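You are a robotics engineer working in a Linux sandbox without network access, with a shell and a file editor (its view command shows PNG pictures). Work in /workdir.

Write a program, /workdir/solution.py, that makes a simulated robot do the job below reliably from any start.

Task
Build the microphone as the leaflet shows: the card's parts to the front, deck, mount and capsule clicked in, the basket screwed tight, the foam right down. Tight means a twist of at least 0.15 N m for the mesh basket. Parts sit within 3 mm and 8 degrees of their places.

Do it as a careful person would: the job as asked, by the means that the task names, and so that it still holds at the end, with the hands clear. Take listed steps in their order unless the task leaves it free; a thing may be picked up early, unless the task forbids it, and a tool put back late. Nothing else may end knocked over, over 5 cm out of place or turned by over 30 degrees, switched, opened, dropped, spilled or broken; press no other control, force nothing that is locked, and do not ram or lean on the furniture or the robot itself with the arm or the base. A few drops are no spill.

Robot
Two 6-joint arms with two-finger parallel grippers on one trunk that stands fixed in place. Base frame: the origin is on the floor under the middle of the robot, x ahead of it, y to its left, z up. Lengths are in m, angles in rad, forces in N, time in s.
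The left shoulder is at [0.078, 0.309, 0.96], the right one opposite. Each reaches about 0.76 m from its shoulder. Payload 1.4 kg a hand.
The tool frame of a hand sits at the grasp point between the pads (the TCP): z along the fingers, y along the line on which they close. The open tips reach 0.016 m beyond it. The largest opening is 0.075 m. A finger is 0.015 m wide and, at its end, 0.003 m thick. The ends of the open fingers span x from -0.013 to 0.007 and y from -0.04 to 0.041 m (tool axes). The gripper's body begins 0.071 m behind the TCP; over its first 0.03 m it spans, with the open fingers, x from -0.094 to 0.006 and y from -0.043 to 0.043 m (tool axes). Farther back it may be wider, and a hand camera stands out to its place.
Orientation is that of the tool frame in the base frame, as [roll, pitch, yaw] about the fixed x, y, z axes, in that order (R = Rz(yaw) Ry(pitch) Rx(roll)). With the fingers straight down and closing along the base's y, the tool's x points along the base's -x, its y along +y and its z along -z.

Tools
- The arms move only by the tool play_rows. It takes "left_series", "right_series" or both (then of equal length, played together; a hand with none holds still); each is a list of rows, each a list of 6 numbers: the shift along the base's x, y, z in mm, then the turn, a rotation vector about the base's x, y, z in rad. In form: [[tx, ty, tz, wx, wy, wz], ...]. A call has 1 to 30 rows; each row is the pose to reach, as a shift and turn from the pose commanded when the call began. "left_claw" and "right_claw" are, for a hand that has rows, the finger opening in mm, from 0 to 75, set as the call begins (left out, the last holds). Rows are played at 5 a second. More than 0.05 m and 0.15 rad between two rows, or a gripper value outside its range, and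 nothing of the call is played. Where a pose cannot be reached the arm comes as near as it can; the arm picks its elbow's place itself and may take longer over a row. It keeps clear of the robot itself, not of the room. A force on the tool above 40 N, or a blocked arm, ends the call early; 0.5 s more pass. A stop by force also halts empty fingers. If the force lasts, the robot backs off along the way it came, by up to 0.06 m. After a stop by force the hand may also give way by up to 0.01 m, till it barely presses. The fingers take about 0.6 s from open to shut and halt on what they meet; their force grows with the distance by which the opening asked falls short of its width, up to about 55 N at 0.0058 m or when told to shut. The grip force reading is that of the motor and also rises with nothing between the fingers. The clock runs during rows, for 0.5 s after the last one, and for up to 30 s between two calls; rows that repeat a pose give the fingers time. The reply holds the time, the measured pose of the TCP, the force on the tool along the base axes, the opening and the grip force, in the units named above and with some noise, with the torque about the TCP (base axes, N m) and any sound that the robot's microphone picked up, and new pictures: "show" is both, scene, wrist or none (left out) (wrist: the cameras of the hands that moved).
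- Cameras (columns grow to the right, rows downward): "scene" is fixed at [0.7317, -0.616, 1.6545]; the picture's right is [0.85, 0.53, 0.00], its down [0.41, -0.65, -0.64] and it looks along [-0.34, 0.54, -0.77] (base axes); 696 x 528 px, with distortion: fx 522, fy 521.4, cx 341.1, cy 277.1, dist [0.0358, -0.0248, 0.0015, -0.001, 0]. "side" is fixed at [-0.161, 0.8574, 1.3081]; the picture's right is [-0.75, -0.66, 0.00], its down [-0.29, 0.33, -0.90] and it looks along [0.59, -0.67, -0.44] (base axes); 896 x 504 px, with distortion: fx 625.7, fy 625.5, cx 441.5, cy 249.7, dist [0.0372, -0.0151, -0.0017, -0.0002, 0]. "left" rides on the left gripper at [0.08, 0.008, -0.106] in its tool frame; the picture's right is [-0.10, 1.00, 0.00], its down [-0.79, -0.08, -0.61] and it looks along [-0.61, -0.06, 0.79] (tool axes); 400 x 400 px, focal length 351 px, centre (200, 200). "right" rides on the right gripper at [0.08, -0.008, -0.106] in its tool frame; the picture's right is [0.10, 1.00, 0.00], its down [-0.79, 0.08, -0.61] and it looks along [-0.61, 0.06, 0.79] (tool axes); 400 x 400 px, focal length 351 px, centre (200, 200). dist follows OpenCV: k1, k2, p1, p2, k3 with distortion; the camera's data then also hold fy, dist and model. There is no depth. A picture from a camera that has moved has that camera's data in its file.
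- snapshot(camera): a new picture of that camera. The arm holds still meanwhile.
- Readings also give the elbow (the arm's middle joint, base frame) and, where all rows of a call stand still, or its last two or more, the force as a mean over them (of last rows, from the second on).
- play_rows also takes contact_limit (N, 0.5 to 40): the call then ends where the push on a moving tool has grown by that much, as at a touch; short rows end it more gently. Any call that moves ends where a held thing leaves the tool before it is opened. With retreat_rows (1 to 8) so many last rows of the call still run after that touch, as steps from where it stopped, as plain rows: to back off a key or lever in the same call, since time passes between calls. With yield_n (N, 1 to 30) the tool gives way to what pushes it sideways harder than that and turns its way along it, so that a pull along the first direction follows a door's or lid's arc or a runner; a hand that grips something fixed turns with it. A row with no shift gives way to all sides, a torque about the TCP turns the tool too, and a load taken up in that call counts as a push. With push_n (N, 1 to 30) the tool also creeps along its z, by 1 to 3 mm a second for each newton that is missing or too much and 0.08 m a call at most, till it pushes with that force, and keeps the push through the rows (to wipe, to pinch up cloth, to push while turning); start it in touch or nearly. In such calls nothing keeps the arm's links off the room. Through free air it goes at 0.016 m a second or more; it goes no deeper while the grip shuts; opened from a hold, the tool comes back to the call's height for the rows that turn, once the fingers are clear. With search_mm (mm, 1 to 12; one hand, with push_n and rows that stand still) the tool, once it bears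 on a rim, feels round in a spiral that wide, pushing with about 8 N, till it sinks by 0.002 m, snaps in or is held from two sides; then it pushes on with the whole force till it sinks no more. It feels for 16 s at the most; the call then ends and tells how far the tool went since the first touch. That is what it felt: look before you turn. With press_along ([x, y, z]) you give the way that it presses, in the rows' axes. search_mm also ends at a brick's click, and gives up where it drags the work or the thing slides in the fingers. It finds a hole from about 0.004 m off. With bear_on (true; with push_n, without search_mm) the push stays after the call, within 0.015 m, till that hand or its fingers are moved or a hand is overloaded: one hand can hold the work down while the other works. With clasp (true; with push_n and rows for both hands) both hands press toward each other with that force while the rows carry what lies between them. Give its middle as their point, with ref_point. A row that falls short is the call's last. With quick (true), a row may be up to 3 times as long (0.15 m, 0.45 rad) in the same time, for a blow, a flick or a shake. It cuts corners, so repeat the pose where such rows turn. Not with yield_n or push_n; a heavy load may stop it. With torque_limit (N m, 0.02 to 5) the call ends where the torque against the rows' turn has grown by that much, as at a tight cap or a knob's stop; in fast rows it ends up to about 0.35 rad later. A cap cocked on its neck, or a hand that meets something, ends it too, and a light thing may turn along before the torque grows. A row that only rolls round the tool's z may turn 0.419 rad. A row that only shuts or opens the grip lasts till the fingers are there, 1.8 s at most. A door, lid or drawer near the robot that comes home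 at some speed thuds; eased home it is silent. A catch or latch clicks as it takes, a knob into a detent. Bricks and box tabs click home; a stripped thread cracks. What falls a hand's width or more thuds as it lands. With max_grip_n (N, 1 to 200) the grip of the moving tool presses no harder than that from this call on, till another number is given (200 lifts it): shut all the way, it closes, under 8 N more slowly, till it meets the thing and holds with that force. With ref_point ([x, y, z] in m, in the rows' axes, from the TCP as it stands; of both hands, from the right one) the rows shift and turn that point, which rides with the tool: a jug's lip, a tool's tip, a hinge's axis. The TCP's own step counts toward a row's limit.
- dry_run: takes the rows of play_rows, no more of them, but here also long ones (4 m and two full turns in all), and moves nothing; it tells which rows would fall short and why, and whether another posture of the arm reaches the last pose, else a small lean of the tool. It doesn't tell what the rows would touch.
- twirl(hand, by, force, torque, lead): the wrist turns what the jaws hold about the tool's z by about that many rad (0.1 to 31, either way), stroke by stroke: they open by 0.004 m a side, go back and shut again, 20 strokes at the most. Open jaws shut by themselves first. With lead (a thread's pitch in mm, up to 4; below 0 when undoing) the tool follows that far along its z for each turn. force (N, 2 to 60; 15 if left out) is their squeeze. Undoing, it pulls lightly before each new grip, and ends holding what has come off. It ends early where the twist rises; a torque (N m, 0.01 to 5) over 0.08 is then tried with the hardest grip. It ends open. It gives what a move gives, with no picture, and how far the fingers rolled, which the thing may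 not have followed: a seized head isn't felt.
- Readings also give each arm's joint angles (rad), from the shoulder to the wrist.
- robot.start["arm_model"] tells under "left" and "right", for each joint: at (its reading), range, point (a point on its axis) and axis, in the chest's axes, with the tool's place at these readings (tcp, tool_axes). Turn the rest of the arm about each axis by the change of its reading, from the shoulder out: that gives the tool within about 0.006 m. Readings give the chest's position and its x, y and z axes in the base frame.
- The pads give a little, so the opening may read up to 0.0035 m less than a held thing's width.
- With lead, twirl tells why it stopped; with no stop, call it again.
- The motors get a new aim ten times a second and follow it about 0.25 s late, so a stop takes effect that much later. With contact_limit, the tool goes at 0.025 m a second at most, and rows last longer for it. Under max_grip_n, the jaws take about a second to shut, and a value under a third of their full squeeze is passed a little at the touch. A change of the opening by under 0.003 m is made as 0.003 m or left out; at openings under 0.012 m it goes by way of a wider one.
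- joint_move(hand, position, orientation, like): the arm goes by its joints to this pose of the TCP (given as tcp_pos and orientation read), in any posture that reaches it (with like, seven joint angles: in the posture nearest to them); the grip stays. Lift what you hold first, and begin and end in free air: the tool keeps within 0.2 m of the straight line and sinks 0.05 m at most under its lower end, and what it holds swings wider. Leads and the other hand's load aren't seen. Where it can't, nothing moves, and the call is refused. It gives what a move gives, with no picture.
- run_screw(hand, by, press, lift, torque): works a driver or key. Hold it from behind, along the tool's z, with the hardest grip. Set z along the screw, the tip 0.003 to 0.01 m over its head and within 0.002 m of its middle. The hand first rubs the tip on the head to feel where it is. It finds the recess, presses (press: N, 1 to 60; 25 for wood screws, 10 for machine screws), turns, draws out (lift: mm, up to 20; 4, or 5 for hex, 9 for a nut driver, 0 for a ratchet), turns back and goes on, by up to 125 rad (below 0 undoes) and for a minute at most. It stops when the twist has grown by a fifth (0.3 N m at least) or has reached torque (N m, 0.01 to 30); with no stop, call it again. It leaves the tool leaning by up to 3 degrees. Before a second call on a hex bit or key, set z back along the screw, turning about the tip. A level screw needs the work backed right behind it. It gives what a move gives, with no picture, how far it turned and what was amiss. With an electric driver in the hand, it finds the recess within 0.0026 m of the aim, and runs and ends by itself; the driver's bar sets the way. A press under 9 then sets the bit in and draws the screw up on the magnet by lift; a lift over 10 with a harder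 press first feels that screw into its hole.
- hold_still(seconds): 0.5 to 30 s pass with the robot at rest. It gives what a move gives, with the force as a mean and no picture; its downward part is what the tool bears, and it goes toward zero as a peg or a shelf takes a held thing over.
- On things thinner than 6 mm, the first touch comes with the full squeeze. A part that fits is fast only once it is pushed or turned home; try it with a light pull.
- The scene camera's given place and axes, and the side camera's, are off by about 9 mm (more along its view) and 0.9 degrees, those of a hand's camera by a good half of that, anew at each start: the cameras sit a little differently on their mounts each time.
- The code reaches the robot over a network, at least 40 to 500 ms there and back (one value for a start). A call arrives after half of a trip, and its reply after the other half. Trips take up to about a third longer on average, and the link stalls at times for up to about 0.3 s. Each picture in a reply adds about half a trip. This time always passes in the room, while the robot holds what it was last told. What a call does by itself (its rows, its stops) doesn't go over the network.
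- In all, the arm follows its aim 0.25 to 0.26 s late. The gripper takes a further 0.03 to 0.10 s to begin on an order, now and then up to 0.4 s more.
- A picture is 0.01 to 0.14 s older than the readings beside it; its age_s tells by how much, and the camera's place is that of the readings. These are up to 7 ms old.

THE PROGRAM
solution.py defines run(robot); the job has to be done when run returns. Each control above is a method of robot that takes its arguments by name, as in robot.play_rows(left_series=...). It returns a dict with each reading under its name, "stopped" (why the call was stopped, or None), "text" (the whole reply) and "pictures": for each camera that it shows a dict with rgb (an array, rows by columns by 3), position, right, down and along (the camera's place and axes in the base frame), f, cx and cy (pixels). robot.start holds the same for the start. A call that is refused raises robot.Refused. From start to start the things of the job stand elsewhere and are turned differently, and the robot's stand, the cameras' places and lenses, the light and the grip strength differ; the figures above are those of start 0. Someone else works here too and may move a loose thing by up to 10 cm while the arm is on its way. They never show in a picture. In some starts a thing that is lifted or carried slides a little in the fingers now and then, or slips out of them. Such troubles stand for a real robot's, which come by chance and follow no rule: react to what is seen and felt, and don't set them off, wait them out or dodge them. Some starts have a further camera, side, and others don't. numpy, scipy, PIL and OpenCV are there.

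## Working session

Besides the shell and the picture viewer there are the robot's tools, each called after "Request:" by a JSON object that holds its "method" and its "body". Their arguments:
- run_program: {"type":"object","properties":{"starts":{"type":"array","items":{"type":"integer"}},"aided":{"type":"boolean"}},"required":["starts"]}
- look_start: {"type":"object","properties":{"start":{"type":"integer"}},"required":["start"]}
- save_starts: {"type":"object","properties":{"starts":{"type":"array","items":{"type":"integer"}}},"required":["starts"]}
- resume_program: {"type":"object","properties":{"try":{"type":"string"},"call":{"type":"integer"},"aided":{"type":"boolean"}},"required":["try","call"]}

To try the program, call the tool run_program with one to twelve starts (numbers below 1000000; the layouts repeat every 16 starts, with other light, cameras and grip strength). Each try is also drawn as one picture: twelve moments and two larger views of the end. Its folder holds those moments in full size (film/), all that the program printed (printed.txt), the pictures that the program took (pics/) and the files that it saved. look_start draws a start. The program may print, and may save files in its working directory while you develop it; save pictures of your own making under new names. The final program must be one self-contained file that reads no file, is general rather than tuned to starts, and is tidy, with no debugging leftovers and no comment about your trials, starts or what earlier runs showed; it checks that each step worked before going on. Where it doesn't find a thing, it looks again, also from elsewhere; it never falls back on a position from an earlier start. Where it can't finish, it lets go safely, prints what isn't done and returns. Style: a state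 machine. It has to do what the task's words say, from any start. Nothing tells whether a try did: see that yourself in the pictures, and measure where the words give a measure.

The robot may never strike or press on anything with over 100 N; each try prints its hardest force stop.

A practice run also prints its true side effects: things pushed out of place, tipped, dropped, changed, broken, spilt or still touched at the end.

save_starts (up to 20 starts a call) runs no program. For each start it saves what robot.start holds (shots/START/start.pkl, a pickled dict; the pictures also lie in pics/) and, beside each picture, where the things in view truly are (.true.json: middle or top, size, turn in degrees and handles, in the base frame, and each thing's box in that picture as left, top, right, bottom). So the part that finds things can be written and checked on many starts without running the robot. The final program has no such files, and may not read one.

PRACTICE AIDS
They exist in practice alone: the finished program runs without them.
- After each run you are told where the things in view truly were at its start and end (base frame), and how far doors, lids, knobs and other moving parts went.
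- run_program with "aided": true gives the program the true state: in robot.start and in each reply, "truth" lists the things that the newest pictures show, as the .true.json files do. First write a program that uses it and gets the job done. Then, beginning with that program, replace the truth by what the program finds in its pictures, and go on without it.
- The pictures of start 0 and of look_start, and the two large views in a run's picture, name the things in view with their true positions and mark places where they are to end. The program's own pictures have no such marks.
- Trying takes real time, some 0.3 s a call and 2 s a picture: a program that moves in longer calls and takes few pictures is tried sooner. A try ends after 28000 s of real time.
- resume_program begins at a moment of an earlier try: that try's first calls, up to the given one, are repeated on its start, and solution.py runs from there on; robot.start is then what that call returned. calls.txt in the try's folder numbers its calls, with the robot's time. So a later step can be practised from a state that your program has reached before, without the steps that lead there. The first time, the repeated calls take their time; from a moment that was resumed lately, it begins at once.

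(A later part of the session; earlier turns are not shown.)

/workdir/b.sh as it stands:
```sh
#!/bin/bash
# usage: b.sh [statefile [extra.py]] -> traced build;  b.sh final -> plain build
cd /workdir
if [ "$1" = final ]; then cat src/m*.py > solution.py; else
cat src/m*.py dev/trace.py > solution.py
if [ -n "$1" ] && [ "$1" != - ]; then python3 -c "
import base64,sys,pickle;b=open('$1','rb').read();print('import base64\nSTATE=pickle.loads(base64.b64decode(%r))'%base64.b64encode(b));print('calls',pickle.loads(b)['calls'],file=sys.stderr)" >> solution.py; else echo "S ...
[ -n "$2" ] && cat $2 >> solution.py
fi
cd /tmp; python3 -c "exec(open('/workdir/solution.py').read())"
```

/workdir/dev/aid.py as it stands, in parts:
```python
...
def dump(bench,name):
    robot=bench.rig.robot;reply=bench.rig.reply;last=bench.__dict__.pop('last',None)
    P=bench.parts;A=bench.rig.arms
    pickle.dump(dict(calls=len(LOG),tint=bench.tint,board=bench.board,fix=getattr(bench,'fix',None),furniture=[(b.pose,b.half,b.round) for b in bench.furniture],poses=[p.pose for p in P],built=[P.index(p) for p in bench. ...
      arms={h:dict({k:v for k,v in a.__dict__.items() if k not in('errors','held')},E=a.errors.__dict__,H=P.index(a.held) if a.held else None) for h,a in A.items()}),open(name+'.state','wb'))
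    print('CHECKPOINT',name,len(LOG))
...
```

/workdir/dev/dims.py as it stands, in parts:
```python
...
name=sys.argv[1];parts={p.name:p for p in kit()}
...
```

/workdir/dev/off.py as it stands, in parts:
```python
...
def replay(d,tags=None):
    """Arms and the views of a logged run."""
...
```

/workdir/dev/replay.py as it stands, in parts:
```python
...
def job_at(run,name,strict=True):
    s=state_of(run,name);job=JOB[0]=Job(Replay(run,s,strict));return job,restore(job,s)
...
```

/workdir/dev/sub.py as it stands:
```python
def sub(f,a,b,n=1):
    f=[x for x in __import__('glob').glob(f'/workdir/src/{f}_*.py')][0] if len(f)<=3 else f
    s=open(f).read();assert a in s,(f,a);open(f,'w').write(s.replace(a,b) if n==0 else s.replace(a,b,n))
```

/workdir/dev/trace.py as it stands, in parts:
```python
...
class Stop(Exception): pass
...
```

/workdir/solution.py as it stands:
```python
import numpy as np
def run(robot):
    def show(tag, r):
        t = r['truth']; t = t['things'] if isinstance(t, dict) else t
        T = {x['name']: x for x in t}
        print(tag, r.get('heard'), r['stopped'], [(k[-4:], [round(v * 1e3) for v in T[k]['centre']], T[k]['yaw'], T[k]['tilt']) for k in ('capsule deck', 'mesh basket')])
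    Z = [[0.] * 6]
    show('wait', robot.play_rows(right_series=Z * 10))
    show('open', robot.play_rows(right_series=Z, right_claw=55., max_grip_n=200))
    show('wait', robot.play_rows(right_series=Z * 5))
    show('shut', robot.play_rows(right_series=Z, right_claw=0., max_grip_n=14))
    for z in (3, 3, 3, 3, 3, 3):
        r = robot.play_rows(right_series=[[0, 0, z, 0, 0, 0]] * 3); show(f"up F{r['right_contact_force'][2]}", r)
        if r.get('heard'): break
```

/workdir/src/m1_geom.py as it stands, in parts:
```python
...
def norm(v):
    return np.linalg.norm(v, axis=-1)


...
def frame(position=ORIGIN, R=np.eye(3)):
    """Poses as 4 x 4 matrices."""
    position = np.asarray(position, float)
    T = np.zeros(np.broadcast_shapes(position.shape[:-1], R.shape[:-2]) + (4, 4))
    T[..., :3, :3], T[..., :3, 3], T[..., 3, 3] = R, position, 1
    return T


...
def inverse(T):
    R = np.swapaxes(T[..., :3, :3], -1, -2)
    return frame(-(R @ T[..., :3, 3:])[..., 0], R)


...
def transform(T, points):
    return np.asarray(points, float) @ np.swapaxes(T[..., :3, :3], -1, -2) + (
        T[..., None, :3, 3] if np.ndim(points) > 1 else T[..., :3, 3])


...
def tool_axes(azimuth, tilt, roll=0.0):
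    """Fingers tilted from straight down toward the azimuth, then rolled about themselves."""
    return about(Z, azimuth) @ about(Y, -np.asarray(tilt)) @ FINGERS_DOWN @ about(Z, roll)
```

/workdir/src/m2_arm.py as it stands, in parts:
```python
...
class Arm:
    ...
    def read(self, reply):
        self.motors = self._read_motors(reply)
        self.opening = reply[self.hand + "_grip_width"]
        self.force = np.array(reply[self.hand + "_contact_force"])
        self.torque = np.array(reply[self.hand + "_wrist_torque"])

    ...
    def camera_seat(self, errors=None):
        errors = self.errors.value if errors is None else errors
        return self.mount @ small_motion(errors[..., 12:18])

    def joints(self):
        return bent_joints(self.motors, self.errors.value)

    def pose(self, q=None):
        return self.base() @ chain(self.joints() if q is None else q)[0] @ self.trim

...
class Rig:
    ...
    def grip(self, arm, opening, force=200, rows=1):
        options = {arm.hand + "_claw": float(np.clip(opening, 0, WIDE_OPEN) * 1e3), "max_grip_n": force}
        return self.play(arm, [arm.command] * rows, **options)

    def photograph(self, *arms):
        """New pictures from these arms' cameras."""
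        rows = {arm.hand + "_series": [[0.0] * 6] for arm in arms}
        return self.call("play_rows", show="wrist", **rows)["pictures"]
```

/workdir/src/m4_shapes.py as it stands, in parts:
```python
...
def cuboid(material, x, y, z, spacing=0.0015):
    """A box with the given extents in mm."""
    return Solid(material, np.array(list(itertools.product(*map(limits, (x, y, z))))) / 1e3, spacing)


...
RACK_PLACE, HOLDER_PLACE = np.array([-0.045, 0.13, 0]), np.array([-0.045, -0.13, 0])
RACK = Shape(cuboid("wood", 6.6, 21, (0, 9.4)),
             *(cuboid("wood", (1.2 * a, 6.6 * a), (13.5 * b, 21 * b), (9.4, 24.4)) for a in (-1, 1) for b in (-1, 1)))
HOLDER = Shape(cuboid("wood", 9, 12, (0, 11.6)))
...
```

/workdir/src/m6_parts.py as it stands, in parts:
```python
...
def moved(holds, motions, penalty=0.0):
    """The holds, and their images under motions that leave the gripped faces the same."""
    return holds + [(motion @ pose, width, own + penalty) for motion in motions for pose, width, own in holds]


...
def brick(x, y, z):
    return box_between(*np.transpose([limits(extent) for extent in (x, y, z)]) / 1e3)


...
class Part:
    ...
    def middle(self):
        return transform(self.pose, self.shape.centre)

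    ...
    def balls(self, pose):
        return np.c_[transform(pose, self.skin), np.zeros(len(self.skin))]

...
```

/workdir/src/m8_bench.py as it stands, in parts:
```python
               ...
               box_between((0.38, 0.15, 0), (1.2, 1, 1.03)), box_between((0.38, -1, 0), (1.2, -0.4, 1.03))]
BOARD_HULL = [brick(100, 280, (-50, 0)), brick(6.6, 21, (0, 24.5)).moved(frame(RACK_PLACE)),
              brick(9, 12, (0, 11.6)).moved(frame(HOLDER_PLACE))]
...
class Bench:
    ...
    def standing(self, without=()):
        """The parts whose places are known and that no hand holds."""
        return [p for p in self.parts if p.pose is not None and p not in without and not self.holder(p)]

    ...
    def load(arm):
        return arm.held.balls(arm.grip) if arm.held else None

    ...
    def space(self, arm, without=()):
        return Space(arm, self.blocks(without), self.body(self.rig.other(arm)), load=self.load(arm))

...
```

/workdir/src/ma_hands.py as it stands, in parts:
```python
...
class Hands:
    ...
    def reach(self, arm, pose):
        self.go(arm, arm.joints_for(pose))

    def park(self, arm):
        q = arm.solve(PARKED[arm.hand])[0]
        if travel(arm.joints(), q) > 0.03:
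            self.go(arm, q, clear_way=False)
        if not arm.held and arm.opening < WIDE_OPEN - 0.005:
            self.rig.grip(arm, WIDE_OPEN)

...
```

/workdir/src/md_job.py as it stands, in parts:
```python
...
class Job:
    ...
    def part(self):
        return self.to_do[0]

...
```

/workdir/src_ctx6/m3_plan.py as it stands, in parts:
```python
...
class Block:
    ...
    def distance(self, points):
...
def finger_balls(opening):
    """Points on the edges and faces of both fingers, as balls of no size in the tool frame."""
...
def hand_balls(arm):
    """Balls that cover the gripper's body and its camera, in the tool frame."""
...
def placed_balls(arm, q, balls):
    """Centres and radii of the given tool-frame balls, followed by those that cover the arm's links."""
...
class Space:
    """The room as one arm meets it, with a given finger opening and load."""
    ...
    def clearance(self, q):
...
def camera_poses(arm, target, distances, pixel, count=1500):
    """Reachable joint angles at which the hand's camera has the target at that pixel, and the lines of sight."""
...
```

```bash
cd /workdir && python3 - <<'EOF'
import json,glob
for f in sorted(glob.glob('shots/8/pics/*scene*.true.json')):
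    d=json.load(open(f))
    t=d['things'] if isinstance(d,dict) else d
    for x in t: print({k:v for k,v in x.items() if k not in('box',)})
EOF
cat dev/dims.py
```

```text
{'name': 'microphone foot', 'centre': [0.408, -0.144, 0.833], 'size': [0.112, 0.112, 0.128], 'yaw': -72.0, 'tilt': 0, 'foot_top_z': [0.769, 0.897]}
{'name': 'circuit card', 'centre': [0.402, 0.017, 0.774], 'size': [0.032, 0.014, 0.066], 'yaw': -76.0, 'tilt': 104, 'foot_top_z': [0.759, 0.789]}
{'name': 'body tube', 'centre': [0.573, -0.081, 0.807], 'size': [0.046, 0.046, 0.08], 'yaw': -89.0, 'tilt': 13, 'foot_top_z': [0.763, 0.851]}
{'name': 'foam hood', 'centre': [0.536, -0.515, 0.792], 'size': [0.058, 0.058, 0.064], 'yaw': 112.0, 'tilt': 0, 'foot_top_z': [0.76, 0.823]}
{'name': 'capsule deck', 'centre': [0.5, 0.065, 0.78], 'size': [0.046, 0.046, 0.022], 'yaw': -90.0, 'tilt': 0, 'foot_top_z': [0.769, 0.791]}
{'name': 'capsule mount', 'centre': [0.415, 0.065, 0.783], 'size': [0.016, 0.011, 0.029], 'yaw': -90.0, 'tilt': 0, 'foot_top_z': [0.769, 0.798]}
{'name': 'microphone capsule', 'centre': [0.398, -0.31, 0.774], 'size': [0.032, 0.01, 0.043], 'yaw': -120.0, 'tilt': 90, 'foot_top_z': [0.769, 0.779]}
{'name': 'mesh basket', 'centre': [0.505, -0.29, 0.804], 'size': [0.046, 0.046, 0.07], 'yaw': -90.0, 'tilt': 0, 'foot_top_z': [0.769, 0.839]}
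{'name': 'microphone leaflet', 'centre': [0.486, 0.381, 0.893], 'size': [0.42, 0.193, 0.265], 'yaw': -89.0, 'tilt': 0, 'foot_top_z': [0.76, 1.025]}
{'name': 'microphone kit board', 'centre': [0.46, -0.155, 0.779], 'size': [0.56, 0.2, 0.039], 'yaw': -90.0, 'tilt': 0, 'foot_top_z': [0.76, 0.799]}
{'name': 'cassette deck dub button', 'centre': [0.645, -0.225, 0.826], 'handles': [[0.645, -0.225, 0.83]], 'moves': 'slides', 'axis': [0.0, 0.0, -1.0], 'now': -0.0, 'shut_open': [0.0, 0.002]}
{'name': 'cassette deck stop button', 'centre': [0.645, -0.185, 0.826], 'handles': [[0.645, -0.185, 0.83]], 'moves': 'slides', 'axis': [0.0, 0.0, -1.0], 'now': -0.0, 'shut_open': [0.0, 0.002]}
{'name': 'cassette deck forward button', 'centre': [0.645, -0.145, 0.826], 'handles': [[0.645, -0.145, 0.83]], 'moves': 'slides', 'axis': [0.0, 0.0, -1.0], 'now': -0.0, 'shut_open': [0.0, 0.002]}
{'name': 'cassette deck input knob', 'centre': [0.66, -0.295, 0.831], 'handles': [[0.66, -0.295, 0.833]], 'moves': 'turns', 'axis': [0.0, 0.0, -1.0], 'pivot': [0.66, -0.295, 0.822], 'now': 162.0, 'shut_open': [0.0, 270.0]}
{'name': 'cassette deck play button', 'centre': [0.645, -0.105, 0.826], 'handles': [[0.645, -0.105, 0.83]], 'moves': 'slides', 'axis': [0.0, 0.0, -1.0], 'now': -0.0, 'shut_open': [0.0, 0.002]}
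{'name': 'red test lead first plug', 'centre': [0.62, 0.366, 0.766], 'size': [0.014, 0.014, 0.078], 'yaw': 180.0, 'tilt': 90, 'foot_top_z': [0.757, 0.776]}
"""usage: dims.py PART RUN...: bundle-adjusts the solids of a part's shape over the examines of these runs"""
import glob,pickle,sys,os
for _f in sorted(glob.glob('/workdir/src/m*.py')): exec(compile(open(_f).read(),_f,'exec'))
np.set_printoptions(precision=1,suppress=True,linewidth=190)
name=sys.argv[1];parts={p.name:p for p in kit()}
SH={k:p.shape for k,p in parts.items()};SH.update({'f+':FINGERS[1],'f-':FINGERS[-1],'BOARD':BOARD,'RACK':RACK,'HOLDER':HOLDER,'LEAFLET':LEAFLET})
class St:
    def __init__(s,cam): s.cam=cam;s.arm=s;s.camera_seat=s.errors=None
    def carrying(s,*a): return fixed(s.cam,None)
    def fingers(s): return []
data=[]
for run in sys.argv[2:]:
    d=pickle.load(open(f'/workdir/runs/{run}/log.pkl','rb'))
    for e in pickle.load(open(f'/workdir/runs/{run}/ex.pkl','rb')):
        if name not in e['q'] or e['q'][name][1]<60: continue
        pics=d['log'][e['call']-1-d['base']]['reply']['pictures']
        vs=[(View(St(v['camera']),pics[v['hand']],v['tint']),[(k,T) for k,T in v['matched']+v['hiding'] if k!=name]) for v in e['views']]
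        data.append(dict(tag=(run,e['call']),pose=dict(e['views'][0]['matched'])[name],views=vs));data[-1]['p0']=data[-1]['pose']
data=data[::1+len(data)//40]
shape=SH[name];S=len(shape.solids);base=[s.corners for s in shape.solids];theta=np.zeros((S,6))
FIX=eval(os.environ.get('FIX','[0]'));half=np.array([np.ptp(c,axis=0)/2 for c in base]);mid=np.array([(c.max(0)+c.min(0))/2 for c in base])
def build():
    return Shape(*(Solid(MATERIALS[s.material],mid[k]+theta[k,:3]+(base[k]-mid[k])*(1+theta[k,3:]/half[k])) for k,s in enumerate(shape.solids)))
prior=np.full((S,6),.002);prior[:,3:]=np.minimum(.002,half*.3)
for k in FIX: prior[k,:3]=1e-5
exec(os.environ.get('PRE',''))
for reach in eval(os.environ.get('ST','(12,9,7,5,4,3,2.5,2.5)')):
    sh=build();own=np.vstack([s.points for s in sh.solids]);idx=np.repeat(np.arange(S),[len(s.points) for s in sh.solids]);look={p.tobytes():k for p,k in zip(own,idx)}
    tr=[]
    for j,e in enumerate(data):
        for v,others in e['views']:
            t=trace_edges(v,None,[(s,inverse(v.camera.pose())@T) for s,T in [(sh,e['pose'])]+[(SH[k],T) for k,T in others]],0,reach)
            if t is not None:
                k=np.array([look[p.tobytes()] for p in t.points]);tr.append((j,t,k,(t.points-mid[k]-theta[k,:3])/(half[k]+theta[k,3:])))
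    for width in np.maximum(reach*np.array([.5,.35,.25,.2]),.6):
        n=6*S+6*len(data);pp=np.array([.003]*3+[.05]*3);H=np.diag(np.r_[prior.ravel(),np.tile(pp,len(data))]**-2.)
        g=H@np.r_[theta.ravel(),np.ravel([difference(e['pose'],e['p0']) for e in data])];ok=np.zeros((2,S))
        for j,t,k,u in tr:
            P=data[j]['pose'];cam=t.view.camera.pose();pts=mid[k]+theta[k,:3]+u*(half[k]+theta[k,3:]);w=transform(P,pts);loc=transform(inverse(cam),w)
            sup=t.support(loc,width);tot=sup.sum(1)+1e-9;err=(sup*t.errors(loc)).sum(1)/tot;wt=tot/(tot+.15)/(3*width**2)
            sl=np.c_[t.across,-(t.across*loc[:,:2]).sum(1)/loc[:,2]]*(t.view.focal/loc[:,2:])@cam[:3,:3].T;so=sl@P[:3,:3]
            R=np.zeros((len(k),n));R[np.arange(len(k))[:,None],6*k[:,None]+np.arange(6)]=np.c_[so,so*u];R[:,6*S+6*j:6*S+6*j+6]=np.c_[sl,np.cross(w-P[:3,3],sl)]
            H+=R.T@(R*wt[:,None]);g+=R.T@(wt*err);ok+=[np.bincount(k,t.support(loc,1.).max(1)>.12,S),np.bincount(k,None,S)]
        x=-np.linalg.solve(H,g);theta+=x[:6*S].reshape(S,6)
        for j,e in enumerate(data): e['pose']=nudged(e['pose'],x[6*S+6*j:6*S+6*j+6])
sd=np.sqrt(np.diag(np.linalg.inv(H)))[:6*S].reshape(S,6)*1e3
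print(len(data),'examines; agreement',ok[0].sum()/ok[1].sum())
for k,s in enumerate(build().solids): print(k,MATERIALS[s.material],'was',np.c_[base[k].min(0),base[k].max(0)].ravel()*1e3,'now',np.c_[s.corners.min(0),s.corners.max(0)].ravel()*1e3,'sd',sd[k],f'{ok[0,k]/max(ok[1,k],1):.2f} {ok[1,k]:.0f}')
if os.environ.get('DRAW'):
    ims=[]
    for j,t,k,u in tr[::max(1,len(tr)//int(os.environ['DRAW']))][:int(os.environ['DRAW'])]:
        loc=transform(inverse(t.view.camera.pose())@data[j]['pose'],mid[k]+theta[k,:3]+u*(half[k]+theta[k,3:]));px=t.view.project(loc);c=(px.max(0)+px.min(0))/2;z=380/(np.ptp(px,axis=0).max()+10)
        M=np.array([[-z,0,200+z*c[0]],[0,-z,200+z*c[1]]]);im=cv2.warpAffine((255*(t.view.rgb[...,::-1]/255.)**.7).astype(np.uint8),M,(400,400),flags=cv2.INTER_CUBIC)
        for p,o in zip(px@M[:,:2].T+M[:,2],t.support(loc,1.).max(1)>.12): cv2.circle(im,tuple(np.round(p*4).astype(int).tolist()),4,(0,255,0) if o else (255,0,255),-1,cv2.LINE_AA,2)
        ims.append(im)
    ims+=[ims[0]*0]*(-len(ims)%4);cv2.imwrite('/tmp/m.png',np.vstack([np.hstack(ims[k:k+4]) for k in range(0,len(ims),4)]))
```

```bash
cd /workdir && python3 - <<'EOF'
s=open('dev/dims.py').read()
s=s.replace("        if name not in e['q'] or e['q'][name][1]<60: continue\n","""        if name.isupper():
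            T=dict(e['views'][0]['hiding'])[name];near=[]
            for v in e['views']:
                l=transform(inverse(v['camera']),T[:3,3]);u=l[:2]/l[2]*351+200
                if 0<l[2]<.3 and 20<u[0]<380 and 20<u[1]<290: near.append(v)
            if not near: continue
            e['views']=near;e['views'][0]['matched'].append((name,T))
        elif name not in e['q'] or e['q'][name][1]<60: continue
""").replace("pp=np.array([.003]*3+[.05]*3)","pp=np.array([.003]*3+[.05]*3)*(.1 if name.isupper() else 1)")
open('dev/dims.py','w').write(s)
exec(open('dev/sub.py').read())
sub('m4','(9.4, 24.4)','(9.4, 30)')
EOF
export OMP_NUM_THREADS=1; FIX='[]' DRAW=8 python3 dev/dims.py RACK 030_start8 030_start2 030_start3 030_start4; cp /tmp/m.png /tmp/m1.png;  FIX='[]' DRAW=8 python3 dev/dims.py HOLDER 030_start8 030_start2 030_start3 030_start4; python3 -c "
import cv2,numpy as np
a=cv2.imread('/tmp/m1.png');b=cv2.imread('/tmp/m.png');cv2.imwrite('/tmp/m.png',cv2.resize(np.vstack([a,b]),None,fx=.7,fy=.7,interpolation=cv2.INTER_AREA))"
```

```text
18 examines; agreement 0.9131205673758865
0 wood was [ -6.6   6.6 -21.   21.    0.    9.4] now [ -6.7   7.2 -20.8  20.9  -0.1   9.5] sd [0.1 0.1 0.2 0.  0.1 0.1] 0.93 906
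1 wood was [ -6.6  -1.2 -21.  -13.5   9.4  30. ] now [ -6.8  -1.3 -21.  -13.6   9.4  29.8] sd [0.1 0.1 0.3 0.1 0.  0.3] 0.87 502
2 wood was [-6.6 -1.2 13.5 21.   9.4 30. ] now [-6.8 -1.3 13.6 21.   9.7 29.7] sd [0.1 0.1 0.2 0.1 0.  0.2] 0.89 548
3 wood was [  1.2   6.6 -21.  -13.5   9.4  30. ] now [  1.7   7.1 -21.  -13.6  10.   29.8] sd [0.1 0.1 0.2 0.1 0.1 0.2] 0.94 464
4 wood was [ 1.2  6.6 13.5 21.   9.4 30. ] now [ 1.7  7.2 13.6 21.   9.9 29.7] sd [0.1 0.1 0.2 0.1 0.1 0.2] 0.94 400
7 examines; agreement 0.9714285714285714
0 wood was [ -9.    9.  -12.   12.    0.   11.6] now [ -8.8   9.3 -12.2  11.9   0.1  11.6] sd [0.3 0.1 0.7 0.1 0.1 0.2] 0.97 455
```

View /tmp/m.png

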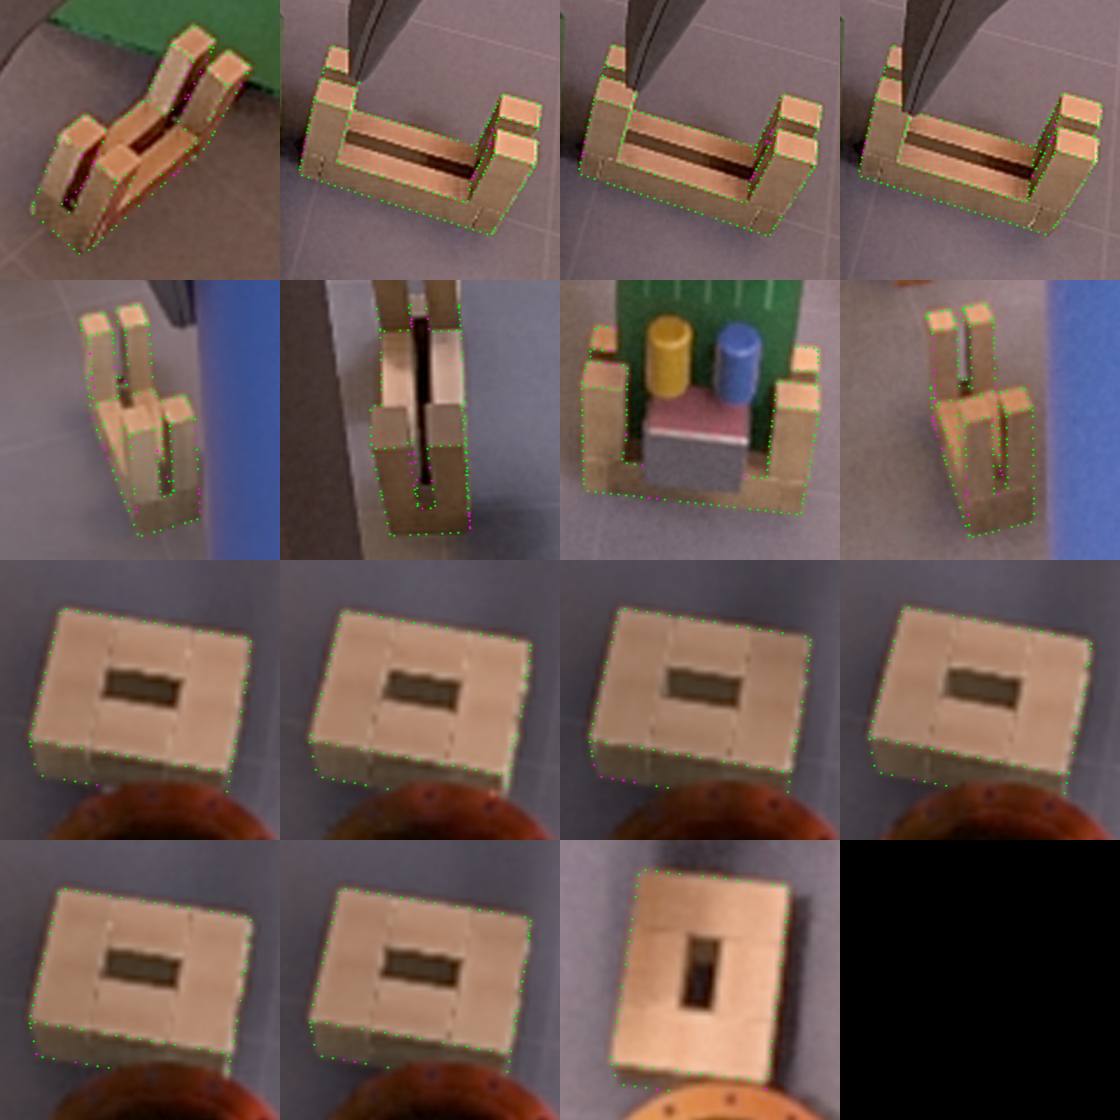

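```bash
cd /workdir && python3 - <<'EOF'
exec(open('dev/sub.py').read())
sub('m4','''cuboid("wood", 6.6, 21, (0, 9.4)),
             *(cuboid("wood", (1.2 * a, 6.6 * a), (13.5 * b, 21 * b), (9.4, 30))''','''cuboid("wood", 7, 21, (0, 9.5)),
             *(cuboid("wood", (1.5 * a, 7 * a), (13.5 * b, 21 * b), (9.5, 30))''')
sub('m8','brick(6.6, 21, (0, 24.5))','brick(7, 21, (0, 30))')
EOF
cat > dev/gaps.py <<'EOF'
"""usage: gaps.py RUN STATE a b [hand]: nearest modelled obstacle by call"""
exec(open('/workdir/dev/replay.py').read().split("if __name__")[0])
job,st=job_at(sys.argv[1],sys.argv[2],False)
b=job.bench;m=job.move;arm=job.rig.arms[sys.argv[5]] if len(sys.argv)>5 else m.arm;part=job.part
d=job.robot.d
np.set_printoptions(precision=1,suppress=True,linewidth=200)
if m:
    tool=part.pose@inverse(m.turn)@m.hold
    print('tool',tool[:3,3]*1e3,'z',tool[:3,2]*100,'y',tool[:3,1]*100,'part',part.middle()*1e3)
blocks=b.blocks([part]);names=['furn%d'%k for k in range(len(b.furniture))]+[p.name for p in b.standing([part]) for _ in p.hull]+['lost']*9
own=[h.moved(part.pose) for h in part.hull]
for i in range(int(sys.argv[3]),int(sys.argv[4])):
    l=d['log'][i-d['base']];arm.read(l['reply'])
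    q=arm.joints();P=arm.pose()
    sp=Space(arm,blocks);c,rad=placed_balls(arm,q,sp.balls)
    g=min((float((bl.distance(c)-rad).min()),k,int((bl.distance(c)-rad).argmin())) for k,bl in enumerate(blocks))
    print(i+1,l['name'][:5],P[:3,3]*1e3,arm.force,round(arm.opening*1e3),f'gap{g[0]*1e3:.1f} {names[g[1]]}',(sp.balls[g[2]]*1e3 if g[2]<len(sp.balls) else ('link',g[2]-len(sp.balls))),f'own{min((o.distance(c)-rad).min() for o in own)*1e3:.1f}')
EOF
grep -v ' ex ' runs/030_start3/trace.txt | grep -n -A12 'CHOOSE capsule' | head -30
```

```text
76:264 CHOOSE capsule t655
77-264   move right cost8.5 w32 lean82 through=False goal=None
78-264 TAKE capsule t655
79-285 TROUBLE the capsule is not where it was expected
80-285 RECOVER capsule t690
81-288 LOCATE capsule t698
82-301   find capsule agr0.98 odds1.52 n4267 at[ 322.1 -180.4  773.9] up[7.  7.2 0. ] err[-8.9 -3.4 -0.1]
83:301 CHOOSE capsule t736
84-301   move right cost8.5 w32 lean82 through=False goal=None
85-301 TAKE capsule t736
86-319 TROUBLE the capsule is not where it was expected
87-319 RECOVER capsule t766
88-322 LOCATE capsule t774
89-336   find capsule agr0.91 odds1.93 n4780 at[ 322.  -180.6  774. ] up[ 7.1  7.  -0. ] err[-9.  -3.6 -0. ]
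90:336 CHOOSE capsule t820
91-336   move right cost8.5 w32 lean82 through=False goal=None
92-336 TAKE capsule t820
93-354 TROUBLE the capsule is not where it was expected
94-354 RECOVER capsule t851
95-357 LOCATE capsule t859
96-370   find capsule agr0.97 odds1.40 n4112 at[ 322.  -180.5  774. ] up[7.  7.2 0. ] err[-9.  -3.5 -0. ]
97:370 CHOOSE capsule t901
98-370   move right cost8.5 w32 lean82 through=False goal=None
99-370 TAKE capsule t901
100-389 TROUBLE the capsule is not where it was expected
101-389 RECOVER capsule t933
102-392 LOCATE capsule t940
103-406   find capsule agr0.94 odds1.93 n5007 at[ 322.  -180.7  774.1] up[ 7.1  7.1 -0. ] err[-9.  -3.7  0.1]
104:406 CHOOSE capsule t986
105-406   move right cost8.4 w32 lean82 through=False goal=None
```

```bash
cd /workdir && export OMP_NUM_THREADS=1; python3 dev/gaps.py 030_start3 0264_take 264 286; ls runs/030_start3/ex026* runs/030_start3/ex03*; sed -n 1,75p runs/030_start3/trace.txt | cut -c1-170 | tail -62
```

```text
tool [ 329.  -176.3  788.1] z [-17.3  -1.7 -98.5] y [-9.7 99.5 -0. ] part [ 321.9 -180.6  773.9]
265 play_ [337.7 -10.7 956.1] [-0.4 -1.3 -0.6] 50 gap21.2 mount [-6.7 25.  16.2  0. ] own201.1
266 play_ [ 332.1 -176.   836.1] [-0.6 -0.1 -0.4] 50 gap40.0 furn3 [-6.7 25.  16.2  0. ] own41.5
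267 play_ [ 332.2 -176.1  836.1] [-1.9 -0.5  0.1] 50 gap39.9 furn3 [-6.7 25.  16.2  0. ] own41.5
268 play_ [ 332.2 -176.   836.1] [-2.1 -0.6 -1.1] 50 gap39.9 furn3 [-6.7 25.  16.2  0. ] own41.5
269 play_ [ 327.7 -174.   806.4] [-0.4 -0.8  0.8] 50 gap18.6 furn3 [-9.6 25.  12.   0. ] own12.9
270 play_ [ 330.  -174.7  804.5] [-0.5  0.   1. ] 50 gap15.6 furn3 [-9.6 25.  12.   0. ] own12.5
271 play_ [ 326.8 -175.9  803.4] [0.8 0.6 0.7] 50 gap16.5 furn3 [-9.6 25.  12.   0. ] own11.7
272 play_ [ 331.2 -174.1  805.6] [ 0.  -1.2  1. ] 50 gap15.7 furn3 [-6.7 25.  16.2  0. ] own13.0
273 play_ [ 329.6 -174.5  803. ] [-1.7 -1.4  0.2] 50 gap15.1 furn3 [-9.6 25.  12.   0. ] own11.0
274 play_ [ 328.1 -175.2  803.5] [-1.  -0.9  0.9] 50 gap16.0 furn3 [-9.6 25.  12.   0. ] own11.5
275 play_ [ 325.5 -175.6  793.5] [ 0.4 -0.8  5. ] 50 gap7.3 furn1 [-6.7 26.3 16.2  0. ] own5.3
276 play_ [ 325.2 -175.6  793.5] [-2.  -1.1  4.3] 50 gap7.2 furn1 [-6.7 26.3 16.2  0. ] own5.1
277 play_ [ 325.7 -176.4  793.2] [-2.5 -1.1  3.8] 50 gap6.9 furn1 [-6.7 26.1 16.2  0. ] own6.1
278 play_ [ 325.9 -176.3  793.1] [-3.4 -0.4  5.5] 50 gap6.8 furn1 [-6.7 26.3 16.2  0. ] own6.0
279 play_ [ 325.9 -176.1  793.3] [-0.1 -0.9  5.3] 50 gap7.0 furn1 [-6.7 26.1 16.2  0. ] own6.0
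280 play_ [ 326.  -176.   793.4] [-0.3 -0.3  4.9] 50 gap7.1 furn1 [-6.7 26.3 16.2  0. ] own5.9
281 play_ [ 326.  -175.7  793.2] [ 0.5 -2.2  5.6] 50 gap6.9 furn1 [-6.7 26.3 16.2  0. ] own5.8
282 play_ [ 326.3 -176.4  793.2] [-0.2  0.1  4.8] 50 gap6.9 furn1 [-6.7 26.1 16.2  0. ] own6.5
283 play_ [ 326.6 -176.8  792.9] [-1.3 -0.6  6.5] 50 gap6.6 furn1 [-6.7 26.3 16.2  0. ] own7.0
284 play_ [ 326.6 -176.8  793. ] [-1.  -0.1  4.6] 50 gap6.7 furn1 [-6.7 26.3 16.2  0. ] own7.0
285 play_ [ 328.2 -177.4  830.9] [-2.3 -0.6 -0.8] 50 gap36.2 furn3 [-6.7 25.  16.2  0. ] own35.9
286 play_ [ 328.3 -177.3  831. ] [-2.8 -2.3 -0.1] 50 gap36.3 furn3 [-6.7 25.  16.2  0. ] own36.0
runs/030_start3/ex0264.jpg
runs/030_start3/ex0267.jpg
runs/030_start3/ex0304.jpg
runs/030_start3/ex0339.jpg
runs/030_start3/ex0373.jpg
31 CHOOSE foot t86
31   move left cost-6.3 w37 lean30 through=False goal=(array([361.7, -10.5, 769. ]), array([ 0.,  0., 10.]))
31 TAKE foot t86
36   ex  foot 97/72/315 d[ 0.1  0.4 -0.1  0.1 -0.1  0.8] 
46   taken w37.0/36.8 dev[-0.   0.   0.5]
47 SET_DOWN foot t148
56   ex  foot 85/79/461 d[-2.5 -2.   0.  -0.  -0.  -2. ] 
56 CHOOSE foot t169
56 NEXT_PART foot t169
56 CHOOSE card t169
56   move left cost6.2 w2 lean30 through=False goal=None
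56 TAKE card t169
59   ex  card 72/69/166 d[-0.5 -1.7 -0.   0.   0.3  0.2] 
65   taken w1.5/2.4 dev[-0.6 -0.   0.5]
66 INSERT card t190
70   ex  card 74/73/406 85/87/602 d[-0.7  0.3 -2.5 -0.3  0.1  0.1] off[-1.3  0.6 86.7][ 0.1  0.1 -0.3] TRUE xy[-5.  1.] z137 yaw-1 tilt0
74   ex  card 75/72/408 84/87/601 d[-0.3  0.1 -0.5 -0.1  0.4  0.1] off[ 0.4  0.4 77.9][ 0.2  0.1 -0.1] TRUE xy[-5. -1.] z127 yaw0 tilt0
75     sink 68 h71.5
77     lower 57 h56.5
78     press 3 h56.4
81 CHECK card t229
85   ex T card 53/67/139 77/85/573 d[  0.8   0.2 -55.5  -0.5   0.5  -0.8] off[-0.   0.1  1. ][-0.3 -0.6 -0.2] TRUE xy[-6.  0.] z54 yaw0 tilt1
85 NEXT_PART card t242
85 CHOOSE tube t242
85   move right cost0.9 w46 lean20 through=True goal=None
85 TAKE tube t242
88   ex  tube 96/94/242 d[-0.  -0.  -0.1 -0.   0.1 -0.2] 
95   taken w44.9/45.8 dev[ 0.3 -0.2  0.2]
96 INSERT tube t267
99   ex  tube 82/91/392 79/88/566 56/72/221 d[-0.5  0.1 -0.4 -0.2 -0.2  0.1] off[ 1.7 -3.6 83.9][-1.3 -1.2  0. ] TRUE xy[-3. -1.] z131 yaw-157 tilt2
109   ex  tube 84/91/379 79/88/564 61/76/216 d[-0.2 -0.   0.   0.1 -0.2  0.2] off[-2.2  1.4 84. ][0.6 0.7 0. ] TRUE xy[1. 2.] z132 yaw-157 tilt1
118   ex  tube 82/91/393 79/88/554 62/77/203 d[ 0.1 -0.  -0.1 -0.2 -0.  -0.5] off[ 0.5  1.3 81.4][0.5 0.2 0. ] TRUE xy[ 1. -1.] z130 yaw-156 tilt1
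122   ex  tube 84/91/392 80/88/570 59/76/220 d[-0.   0.   0.1  0.2  0.   0.4] off[ 0.2  0.4 85.5][0.6 0.7 0. ] TRUE xy[ 0. -1.] z134 yaw-157 tilt1
130   ex  tube 82/92/403 81/88/569 54/76/219 d[ 0.  -0.   0.   0.2  0.   0.5] off[-0.1  0.1 84.4][0.7 0.4 0. ] TRUE xy[0. 0.] z133 yaw-156 tilt1
131     sink 74 h74.8
139     lower 12 h13.4
144   ex  tube 87/93/409 71/89/530 0/0/0 d[ 0.1  0.1  0.2 -0.1  0.1 -0.1] off[-0.7  1.2 10.4][0.2 0.3 0. ] TRUE xy[1. 1.] z59 yaw-155 tilt0
145     sink 0 h-0.2
145     lower 0 h-0.2
146     press 4 h-0.2
151 CHECK tube t368
155   ex T tube 95/97/230 71/84/281 0/0/0 d[ 0.7  0.2 -0.6  0.7 -0.6  0.1] off[ 0.6 -0.1 -0.7][-0.   0.1 -0. ] TRUE xy[ 0. -1.] z48 yaw-155 tilt0
155 NEXT_PART tube t380
155 CHOOSE deck t380
155   move left cost2.4 w46 lean20 through=True goal=None
155 TAKE deck t380
160   ex  deck 85/91/341 d[-0.   0.2  0.1  0.  -0.1  0.3] 
173   taken w44.9/45.6 dev[ 0.  -0.  -0.8]
174 INSERT deck t420
177   ex  deck 75/80/495 80/87/286 0/0/0 96/93/331 d[-0.7 -0.1  0.2  0.2 -0.4  0. ] off[ 1.3 -0.3 17.1][-0.2 -0.  -1.5] TRUE xy[-1. -2.] z139 yaw-2 tilt0
184   ex  deck 76/80/502 80/88/292 0/0/0 94/93/321 d[ 0.1  0.1 -0.1 -0.1  0.1  0.2] off[0.4 0.2 8.6][ 0.3 -0.3  0.7] TRUE xy[ 0. -1.] z131 yaw0 tilt1
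185     sink 0 h1.0
185     lower 2 h1.0
186     press 6 h1.0
188 HEARD snap
188     press 24 h-0.0
193 CHECK deck t466
198   ex T deck 90/84/269 57/86/157 0/0/0 99/95/150 d[-0.1  0.1  0.3 -0.4 -0.1 -0.1] off[-0.4  0.  -0.2][0.1 0.1 0.7] TRUE xy[0. 0.] z122 yaw0 tilt0
198 NEXT_PART deck t483
198 CHOOSE mount t483
202   marks [-23.4   0. ]
206   marks [  0.  115.5]
```

View /workdir/runs/030_start3/ex0267.jpg

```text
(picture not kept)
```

```bash
cd /workdir && export OMP_NUM_THREADS=1; cat > /tmp/a.py <<'EOF'
exec(open('/workdir/dev/replay.py').read().split("if __name__")[0])
job,st=job_at('030_start3','0264_take',False)
b=job.bench;m=job.move;arm=m.arm;part=job.part
d=job.robot.d
np.set_printoptions(precision=3,suppress=True,linewidth=200)
for i in range(272,284):
    r=d['log'][i]['reply'];arm.read(r);print(arm.motors,arm.force,arm.torque)
P=arm.pose();np.set_printoptions(precision=1)
for p in b.standing([part]): 
    print(p.name,p.middle()*1e3, 'top in tool',transform(inverse(P),transform(p.pose,[0,0,p.shape.corners[:,2].max()]))*1e3)
sp=Space(arm,[]);c,rad=placed_balls(arm,arm.joints(),sp.balls)
for p in b.standing([part]):
    for h in p.hull:
        g=h.moved(p.pose).distance(c)-rad;k=g.argmin();print(p.name,round(g[k]*1e3,1),sp.balls[k]*1e3 if k<len(sp.balls) else k-len(sp.balls))
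EOF
python3 /tmp/a.py; python3 - <<'EOF'
import pickle,cv2,numpy as np
d=pickle.load(open('/workdir/runs/004_start3/log.pkl','rb'))
L=d['log'] if isinstance(d,dict) else d
for i,l in enumerate(L):
    if l.get('tag') in('grip','fing'): print(i,l['tag'],l['name'],list((l['reply'].get('pictures') or {}).keys()))
EOF
```

```text
[ 0.411  0.572  1.856  0.792 -0.025  0.298] [-1.7 -1.4  0.2] [ 0.04 -0.09  0.03]
[ 0.411  0.572  1.856  0.799 -0.024  0.295] [-1.  -0.9  0.9] [ 0.01 -0.01 -0.03]
[ 0.412  0.594  1.872  0.77  -0.024  0.306] [ 0.4 -0.8  5. ] [ 0.08 -0.61 -0.07]
[ 0.412  0.595  1.871  0.771 -0.025  0.305] [-2.  -1.1  4.3] [ 0.12 -0.63 -0.08]
[ 0.411  0.595  1.871  0.77  -0.023  0.298] [-2.5 -1.1  3.8] [ 0.22 -0.63 -0.12]
[ 0.411  0.596  1.871  0.769 -0.022  0.304] [-3.4 -0.4  5.5] [ 0.12 -0.98  0.04]
[ 0.412  0.595  1.871  0.769 -0.021  0.301] [-0.1 -0.9  5.3] [ 0.21 -0.84 -0.1 ]
[ 0.412  0.595  1.871  0.77  -0.022  0.304] [-0.3 -0.3  4.9] [ 0.15 -0.94  0.02]
[ 0.413  0.594  1.871  0.768 -0.021  0.304] [ 0.5 -2.2  5.6] [ 0.16 -0.9  -0.06]
[ 0.411  0.595  1.871  0.768 -0.02   0.302] [-0.2  0.1  4.8] [ 0.2  -0.85 -0.07]
[ 0.41   0.595  1.871  0.768 -0.02   0.301] [-1.3 -0.6  6.5] [ 0.19 -0.91 -0.1 ]
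[ 0.41   0.595  1.871  0.768 -0.02   0.301] [-1.  -0.1  4.6] [ 0.13 -0.66 -0.04]
foot [359.  -11.  834.5] top in tool [ -31.   160.3 -113.1]
card [353.6 -10.2 857.6] top in tool [ -32.2  160.9 -106.4]
tube [359.  -11.7 857.6] top in tool [ -30.9  159.8 -113.1]
deck [359.2 -11.3 902.1] top in tool [ -28.3  159.8 -128.4]
mount [359.2 -11.4 915.8] top in tool [ -25.2  159.7 -145.4]
basket [ 442.4 -174.   804. ] top in tool [-105.6  -10.3  -65.6]
foam [ 371.7 -315.6  800.8] top in tool [ -22.3 -143.2  -42.8]
foot 78.1 [-34.6  31.5 -24.    0. ]
foot 90.9 [-55.  40. -87.  18.]
foot 83.8 [-30.  40. -87.  18.]
foot 115.5 [-30.  40. -87.  18.]
card 87.1 [-30.  40. -87.  18.]
card 93.7 [-30.  40. -87.  18.]
tube 79.0 [-30.  40. -87.  18.]
deck 81.1 [-30.  40. -87.  18.]
deck 88.1 [-30.  40. -87.  18.]
mount 97.2 [-30.  40. -87.  18.]
basket 7.4 [-80. -13. -87.  18.]
foam 67.9 [-30. -40. -87.  18.]
3 fing play_rows ['left']
4 fing play_rows ['left']
5 fing play_rows ['left']
6 fing play_rows ['left']
7 fing play_rows ['left']
8 fing play_rows ['left']
9 fing play_rows ['left']
79 fing play_rows ['right']
80 fing play_rows ['right']
81 fing play_rows ['right']
82 fing play_rows ['right']
83 fing play_rows ['right']
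84 fing play_rows ['right']
85 fing play_rows ['right']
```

```bash
cd /workdir && export OMP_NUM_THREADS=1; cat > /tmp/a.py <<'EOF'
exec(open('/workdir/dev/replay.py').read().split("if __name__")[0])
import glob
out=[]
for run in ['030_start3','030_start4','030_start2']:
    d=pickle.load(open(f'/workdir/runs/{run}/log.pkl','rb'))
    for e in pickle.load(open(f'/workdir/runs/{run}/ex.pkl','rb')):
        rep=d['log'][e['call']-1-d['base']]['reply']
        for v in e['views']:
            fs=[T for k,T in v['matched']+v['hiding'] if k in('f+','f-')]
            cam=v['camera']
            fs=[T for T in fs if norm(T[:3,3]-cam[:3,3])>.16]
            if len(fs)<2: continue
            tool=frame((fs[0][:3,3]+fs[1][:3,3])/2,fs[0][:3,:3]);op=norm(fs[0][:3,3]-fs[1][:3,3])
            l=transform(inverse(cam)@tool,[-.09,0,-.07]);u=l[:2]/l[2]*351+200
            if l[2]>0 and 10<u[0]<390 and 10<u[1]<300:
                out.append((run,e['call'],v['hand'],cam,tool,op,rep['pictures'][v['hand']]['rgb'],u,(inverse(tool)@cam)[:3,3]))
print(len(out))
for o in out: print(o[:3],o[5]*1e3,o[7],o[8]*1e3)
pickle.dump(out,open('/tmp/g.pkl','wb'))
EOF
python3 /tmp/a.py | head -50
```

```text
4
('030_start3', 144, 'left') 44.900000000000034 [182.7 299.5] [-70.  250.4 -71.5]
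('030_start3', 184, 'right') 44.900000000000006 [ 66.7 293.4] [ -31.3 -245.6  -20.6]
('030_start4', 348, 'left') 45.20000000000004 [104.9 293.6] [-42.2 251.1 -66.1]
('030_start4', 353, 'left') 45.19999999999998 [108.1 294.6] [-37.4 250.7 -68. ]
```

```bash
cd /workdir && cat dev/x1.py | head -30; cat > /tmp/x.py <<'EOF'


def _exp(self):
    b=self.bench;L,R=self.rig.arms['left'],self.rig.arms['right'];shots=[]
    self.hands.park(R)
    for k,(az,tilt,roll,op) in enumerate([(0,.3,0,.05),(0,.3,0,.01),(0,.3,0,.075),(0,.3,1.3,.05),(0,.3,-1.3,.05),(-1.0,1.2,0,.05)]):
        self.rig.grip(L,op)
        self.hands.reach(L,frame((.36,.1,.95),tool_axes(az,tilt,roll)))
        pt=transform(L.pose(),[-.035,0,-.07])
        q,sight=camera_poses(R,pt,(.24,.3),(200,130),8000)
        ok=b.space(R).clearance(q)>.03;q,sight=q[ok],sight[ok]
        want=L.pose()[:3,1]*np.sign(L.pose()[1,1]) if abs(roll)<1 and k<5 else Y
        self.hands.go(R,q[(sight@want).argmax()],False)
        pic=self.rig.photograph(R)['right']
        shots.append(dict(rgb=pic['rgb'],cam=R.pose()@R.camera_seat(),tool=L.pose(),op=L.opening,balls=hand_balls(L)))
        pickle.dump(shots,open('shots.pkl','wb'))
        if k>=2: self.hands.park(R)
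    raise Stop()
Job.choose=_exp
EOF
./b.sh runs/030_start3/c0056_choose.state /tmp/x.py; ls runs/030_start3/c0056*; head -3 runs/030_start3/calls.txt
```

```text
def show(job, tag):
    T = truth(job.rig.reply); f = TRUE['microphone foot']; s = ''
    for k in ('body tube', 'capsule deck', 'capsule mount', 'mesh basket'):
        if k in T: s += f" {k[-4:]}{np.round((np.array(T[k]['centre']) - f['centre'])[:2] * 1e3).astype(int)}z{T[k]['foot_top_z'][0] * 1e3 - 769:.0f}y{T[k]['yaw'] - f['yaw']:.0f}t{T[k]['tilt']}"
    tr('>>', tag, s, 'clips', job.rig.clips())
runs/030_start3/c0056_choose.state
runs/030_start3/c0056_take.state
1 0.9 s joint_move
2 1.7 s joint_move
3 6.7 s play_rowscalls 56
```

Request:
{"method": "resume_program", "body": {"try": "030_start3", "call": 56, "aided": true}}

```text
start 3: the program ran to its end; ended at 260 s after 31 calls; force stops 0; side effects: none; picture: runs/037_start3/film.png
truly, at the start (base frame, m): microphone foot middle [0.376, -0.025, 0.833], turned 149.0 degrees; circuit card middle [0.348, 0.095, 0.802], turned -89.0 degrees; body tube middle [0.491, -0.006, 0.809], turned 98.0 degrees; foam hood middle [0.383, -0.31, 0.801], turned -147.0 degrees; capsule deck middle [0.437, 0.187, 0.78], turned -89.0 degrees; capsule mount middle [0.337, 0.198, 0.774], turned 3.0 degrees; microphone capsule middle [0.33, -0.177, 0.774], turned 137.0 degrees; mesh basket middle [0.451, -0.168, 0.804], turned -89.0 degrees; microphone kit board middle [0.402, -0.034, 0.779], turned -89.0 degrees; cassette deck dub button middle [0.595, -0.075, 0.826], slid to -0.0 (shut 0.0, open 0.002); cassette deck input knob middle [0.61, -0.145, 0.831], turned to 162.0 degrees (shut 0.0, open 270.0); cassette deck stop button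 middle [0.595, -0.035, 0.826], slid to -0.0 (shut 0.0, open 0.002); disc writer write button middle [0.58, -0.287, 0.802], slid to -0.0 (shut 0.0, open 0.002); cassette deck forward button middle [0.595, 0.005, 0.826], slid to -0.0 (shut 0.0, open 0.002); cassette deck rewind button middle [0.595, 0.085, 0.826], slid to -0.0 (shut 0.0, open 0.002); cassette deck play button middle [0.595, 0.045, 0.826], slid to -0.0 (shut 0.0, open 0.002)
truly, at the end (base frame, m): microphone foot middle [0.364, -0.006, 0.833], turned -90.0 degrees; circuit card middle [0.348, 0.095, 0.802], turned -89.0 degrees; body tube middle [0.491, -0.006, 0.809], turned 98.0 degrees; foam hood middle [0.383, -0.31, 0.801], turned -147.0 degrees; capsule deck middle [0.437, 0.187, 0.78], turned -89.0 degrees; capsule mount middle [0.337, 0.198, 0.774], turned 3.0 degrees; microphone capsule middle [0.33, -0.177, 0.774], turned 137.0 degrees; mesh basket middle [0.451, -0.168, 0.804], turned -89.0 degrees; microphone kit board middle [0.402, -0.034, 0.779], turned -89.0 degrees; cassette deck rewind button middle [0.595, 0.085, 0.826], slid to -0.0 (shut 0.0, open 0.002); cassette deck play button middle [0.595, 0.045, 0.826], slid to -0.0 (shut 0.0, open 0.002); cassette deck power switch middle [0.609, 0.16, 0.835], turned to 0.0 degrees (shut 0.0, open 50.0); cassette deck forward button middle [0.595, 0.005, 0.826], slid to -0.0 (shut 0.0, open 0.002); cassette deck stop button middle [0.595, -0.035, 0.826], slid to -0.0 (shut 0.0, open 0.002); cassette deck dub button middle [0.595, -0.075, 0.826], slid to -0.0 (shut 0.0, open 0.002); cassette deck middle [0.665, 0.005, 0.794], turned -90.0 degrees
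truly, parts that move: cassette deck dub button slides from 0 (shut) to 2 (open) mm: -0 at the start, -0 to -0 on the way, -0 at the end; cassette deck input knob turns from 0 (shut) to 270 (open) degrees: 162 at the start, 162 to 162 on the way, 162 at the end; cassette deck stop button slides from 0 (shut) to 2 (open) mm: -0 at the start, -0 to -0 on the way, -0 at the end; disc writer write button slides from 0 (shut) to 2 (open) mm: -0 at the start, -0 to -0 on the way, -0 at the end; cassette deck forward button slides from 0 (shut) to 2 (open) mm: -0 at the start, -0 to -0 on the way, -0 at the end; cassette deck rewind button slides from 0 (shut) to 2 (open) mm: -0 at the start, -0 to -0 on the way, -0 at the end; cassette deck play button slides from 0 (shut) to 2 (open) mm: -0 at the start, -0 to -0 on the way, -0 at the end; disc writer verify button slides from 0 (shut) to 2 (open) mm: -0 at the start, -0 to -0 on the way, -0 at the end
```

```bash
cd /workdir && export OMP_NUM_THREADS=1; cat runs/037_start3/trace.txt | tail -5; cat > dev/body.py <<'EOF'
import glob,pickle,sys,os
for _f in sorted(glob.glob('/workdir/src/m*.py')): exec(compile(open(_f).read(),_f,'exec'))
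S=pickle.load(open('/workdir/runs/037_start3/shots.pkl','rb'));ims=[]
class A: pass
for k in eval(sys.argv[1]):
    s=S[k];z=1.8;im=cv2.resize((255*(s['rgb'][:320,:,::-1]/255.)**.55).astype(np.uint8),None,fx=z,fy=z,interpolation=cv2.INTER_CUBIC)
    T=inverse(s['cam'])@s['tool'];print(k,inverse(T)[:3,3].round(3),s['op'])
    def pr(p): l=transform(T,p);return (l[...,:2]/l[...,2:]*351+200)*z,l[...,2]
    P=lambda u:tuple(np.round(u).astype(int).tolist())
    for b in finger_balls(s['op']): cv2.circle(im,P(pr(b[:3])[0]),1,(0,255,0),-1)
    c=np.array(list(itertools.product((-.094,.006),(-.043,.043),(-.071,-.101))))
    for a,b in itertools.combinations(c,2):
        if (a!=b).sum()==1: cv2.line(im,P(pr(a)[0]),P(pr(b)[0]),(0,255,255),1,cv2.LINE_AA)
    if len(sys.argv)>2:
        m=np.zeros(im.shape[:2],np.uint8);a=A();a.mount=frame(s['balls'][-4,:3]+[-.0067,0,.0087])
        for b in s['balls']: u,d=pr(b[:3]);cv2.circle(m,P(u),int(b[3]/d*351*z),255,-1)
        cv2.drawContours(im,cv2.findContours(m,cv2.RETR_EXTERNAL,cv2.CHAIN_APPROX_NONE)[0],-1,(255,0,255),1)
    ims.append(cv2.rotate(im,cv2.ROTATE_180))
ims+=[ims[0]*0]*(len(ims)%2);cv2.imwrite('/tmp/m.png',np.vstack([np.hstack(ims[k:k+2]) for k in range(0,len(ims),2)]))
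EOF
python3 dev/body.py "[0,1,3,4]" 1
```

```text
0 [-0.035 -0.271 -0.067] 0.05
1 [-0.031 -0.273 -0.067] 0.0099
3 [-0.295 -0.076 -0.068] 0.05
4 [ 0.25  -0.037  0.006] 0.05
```

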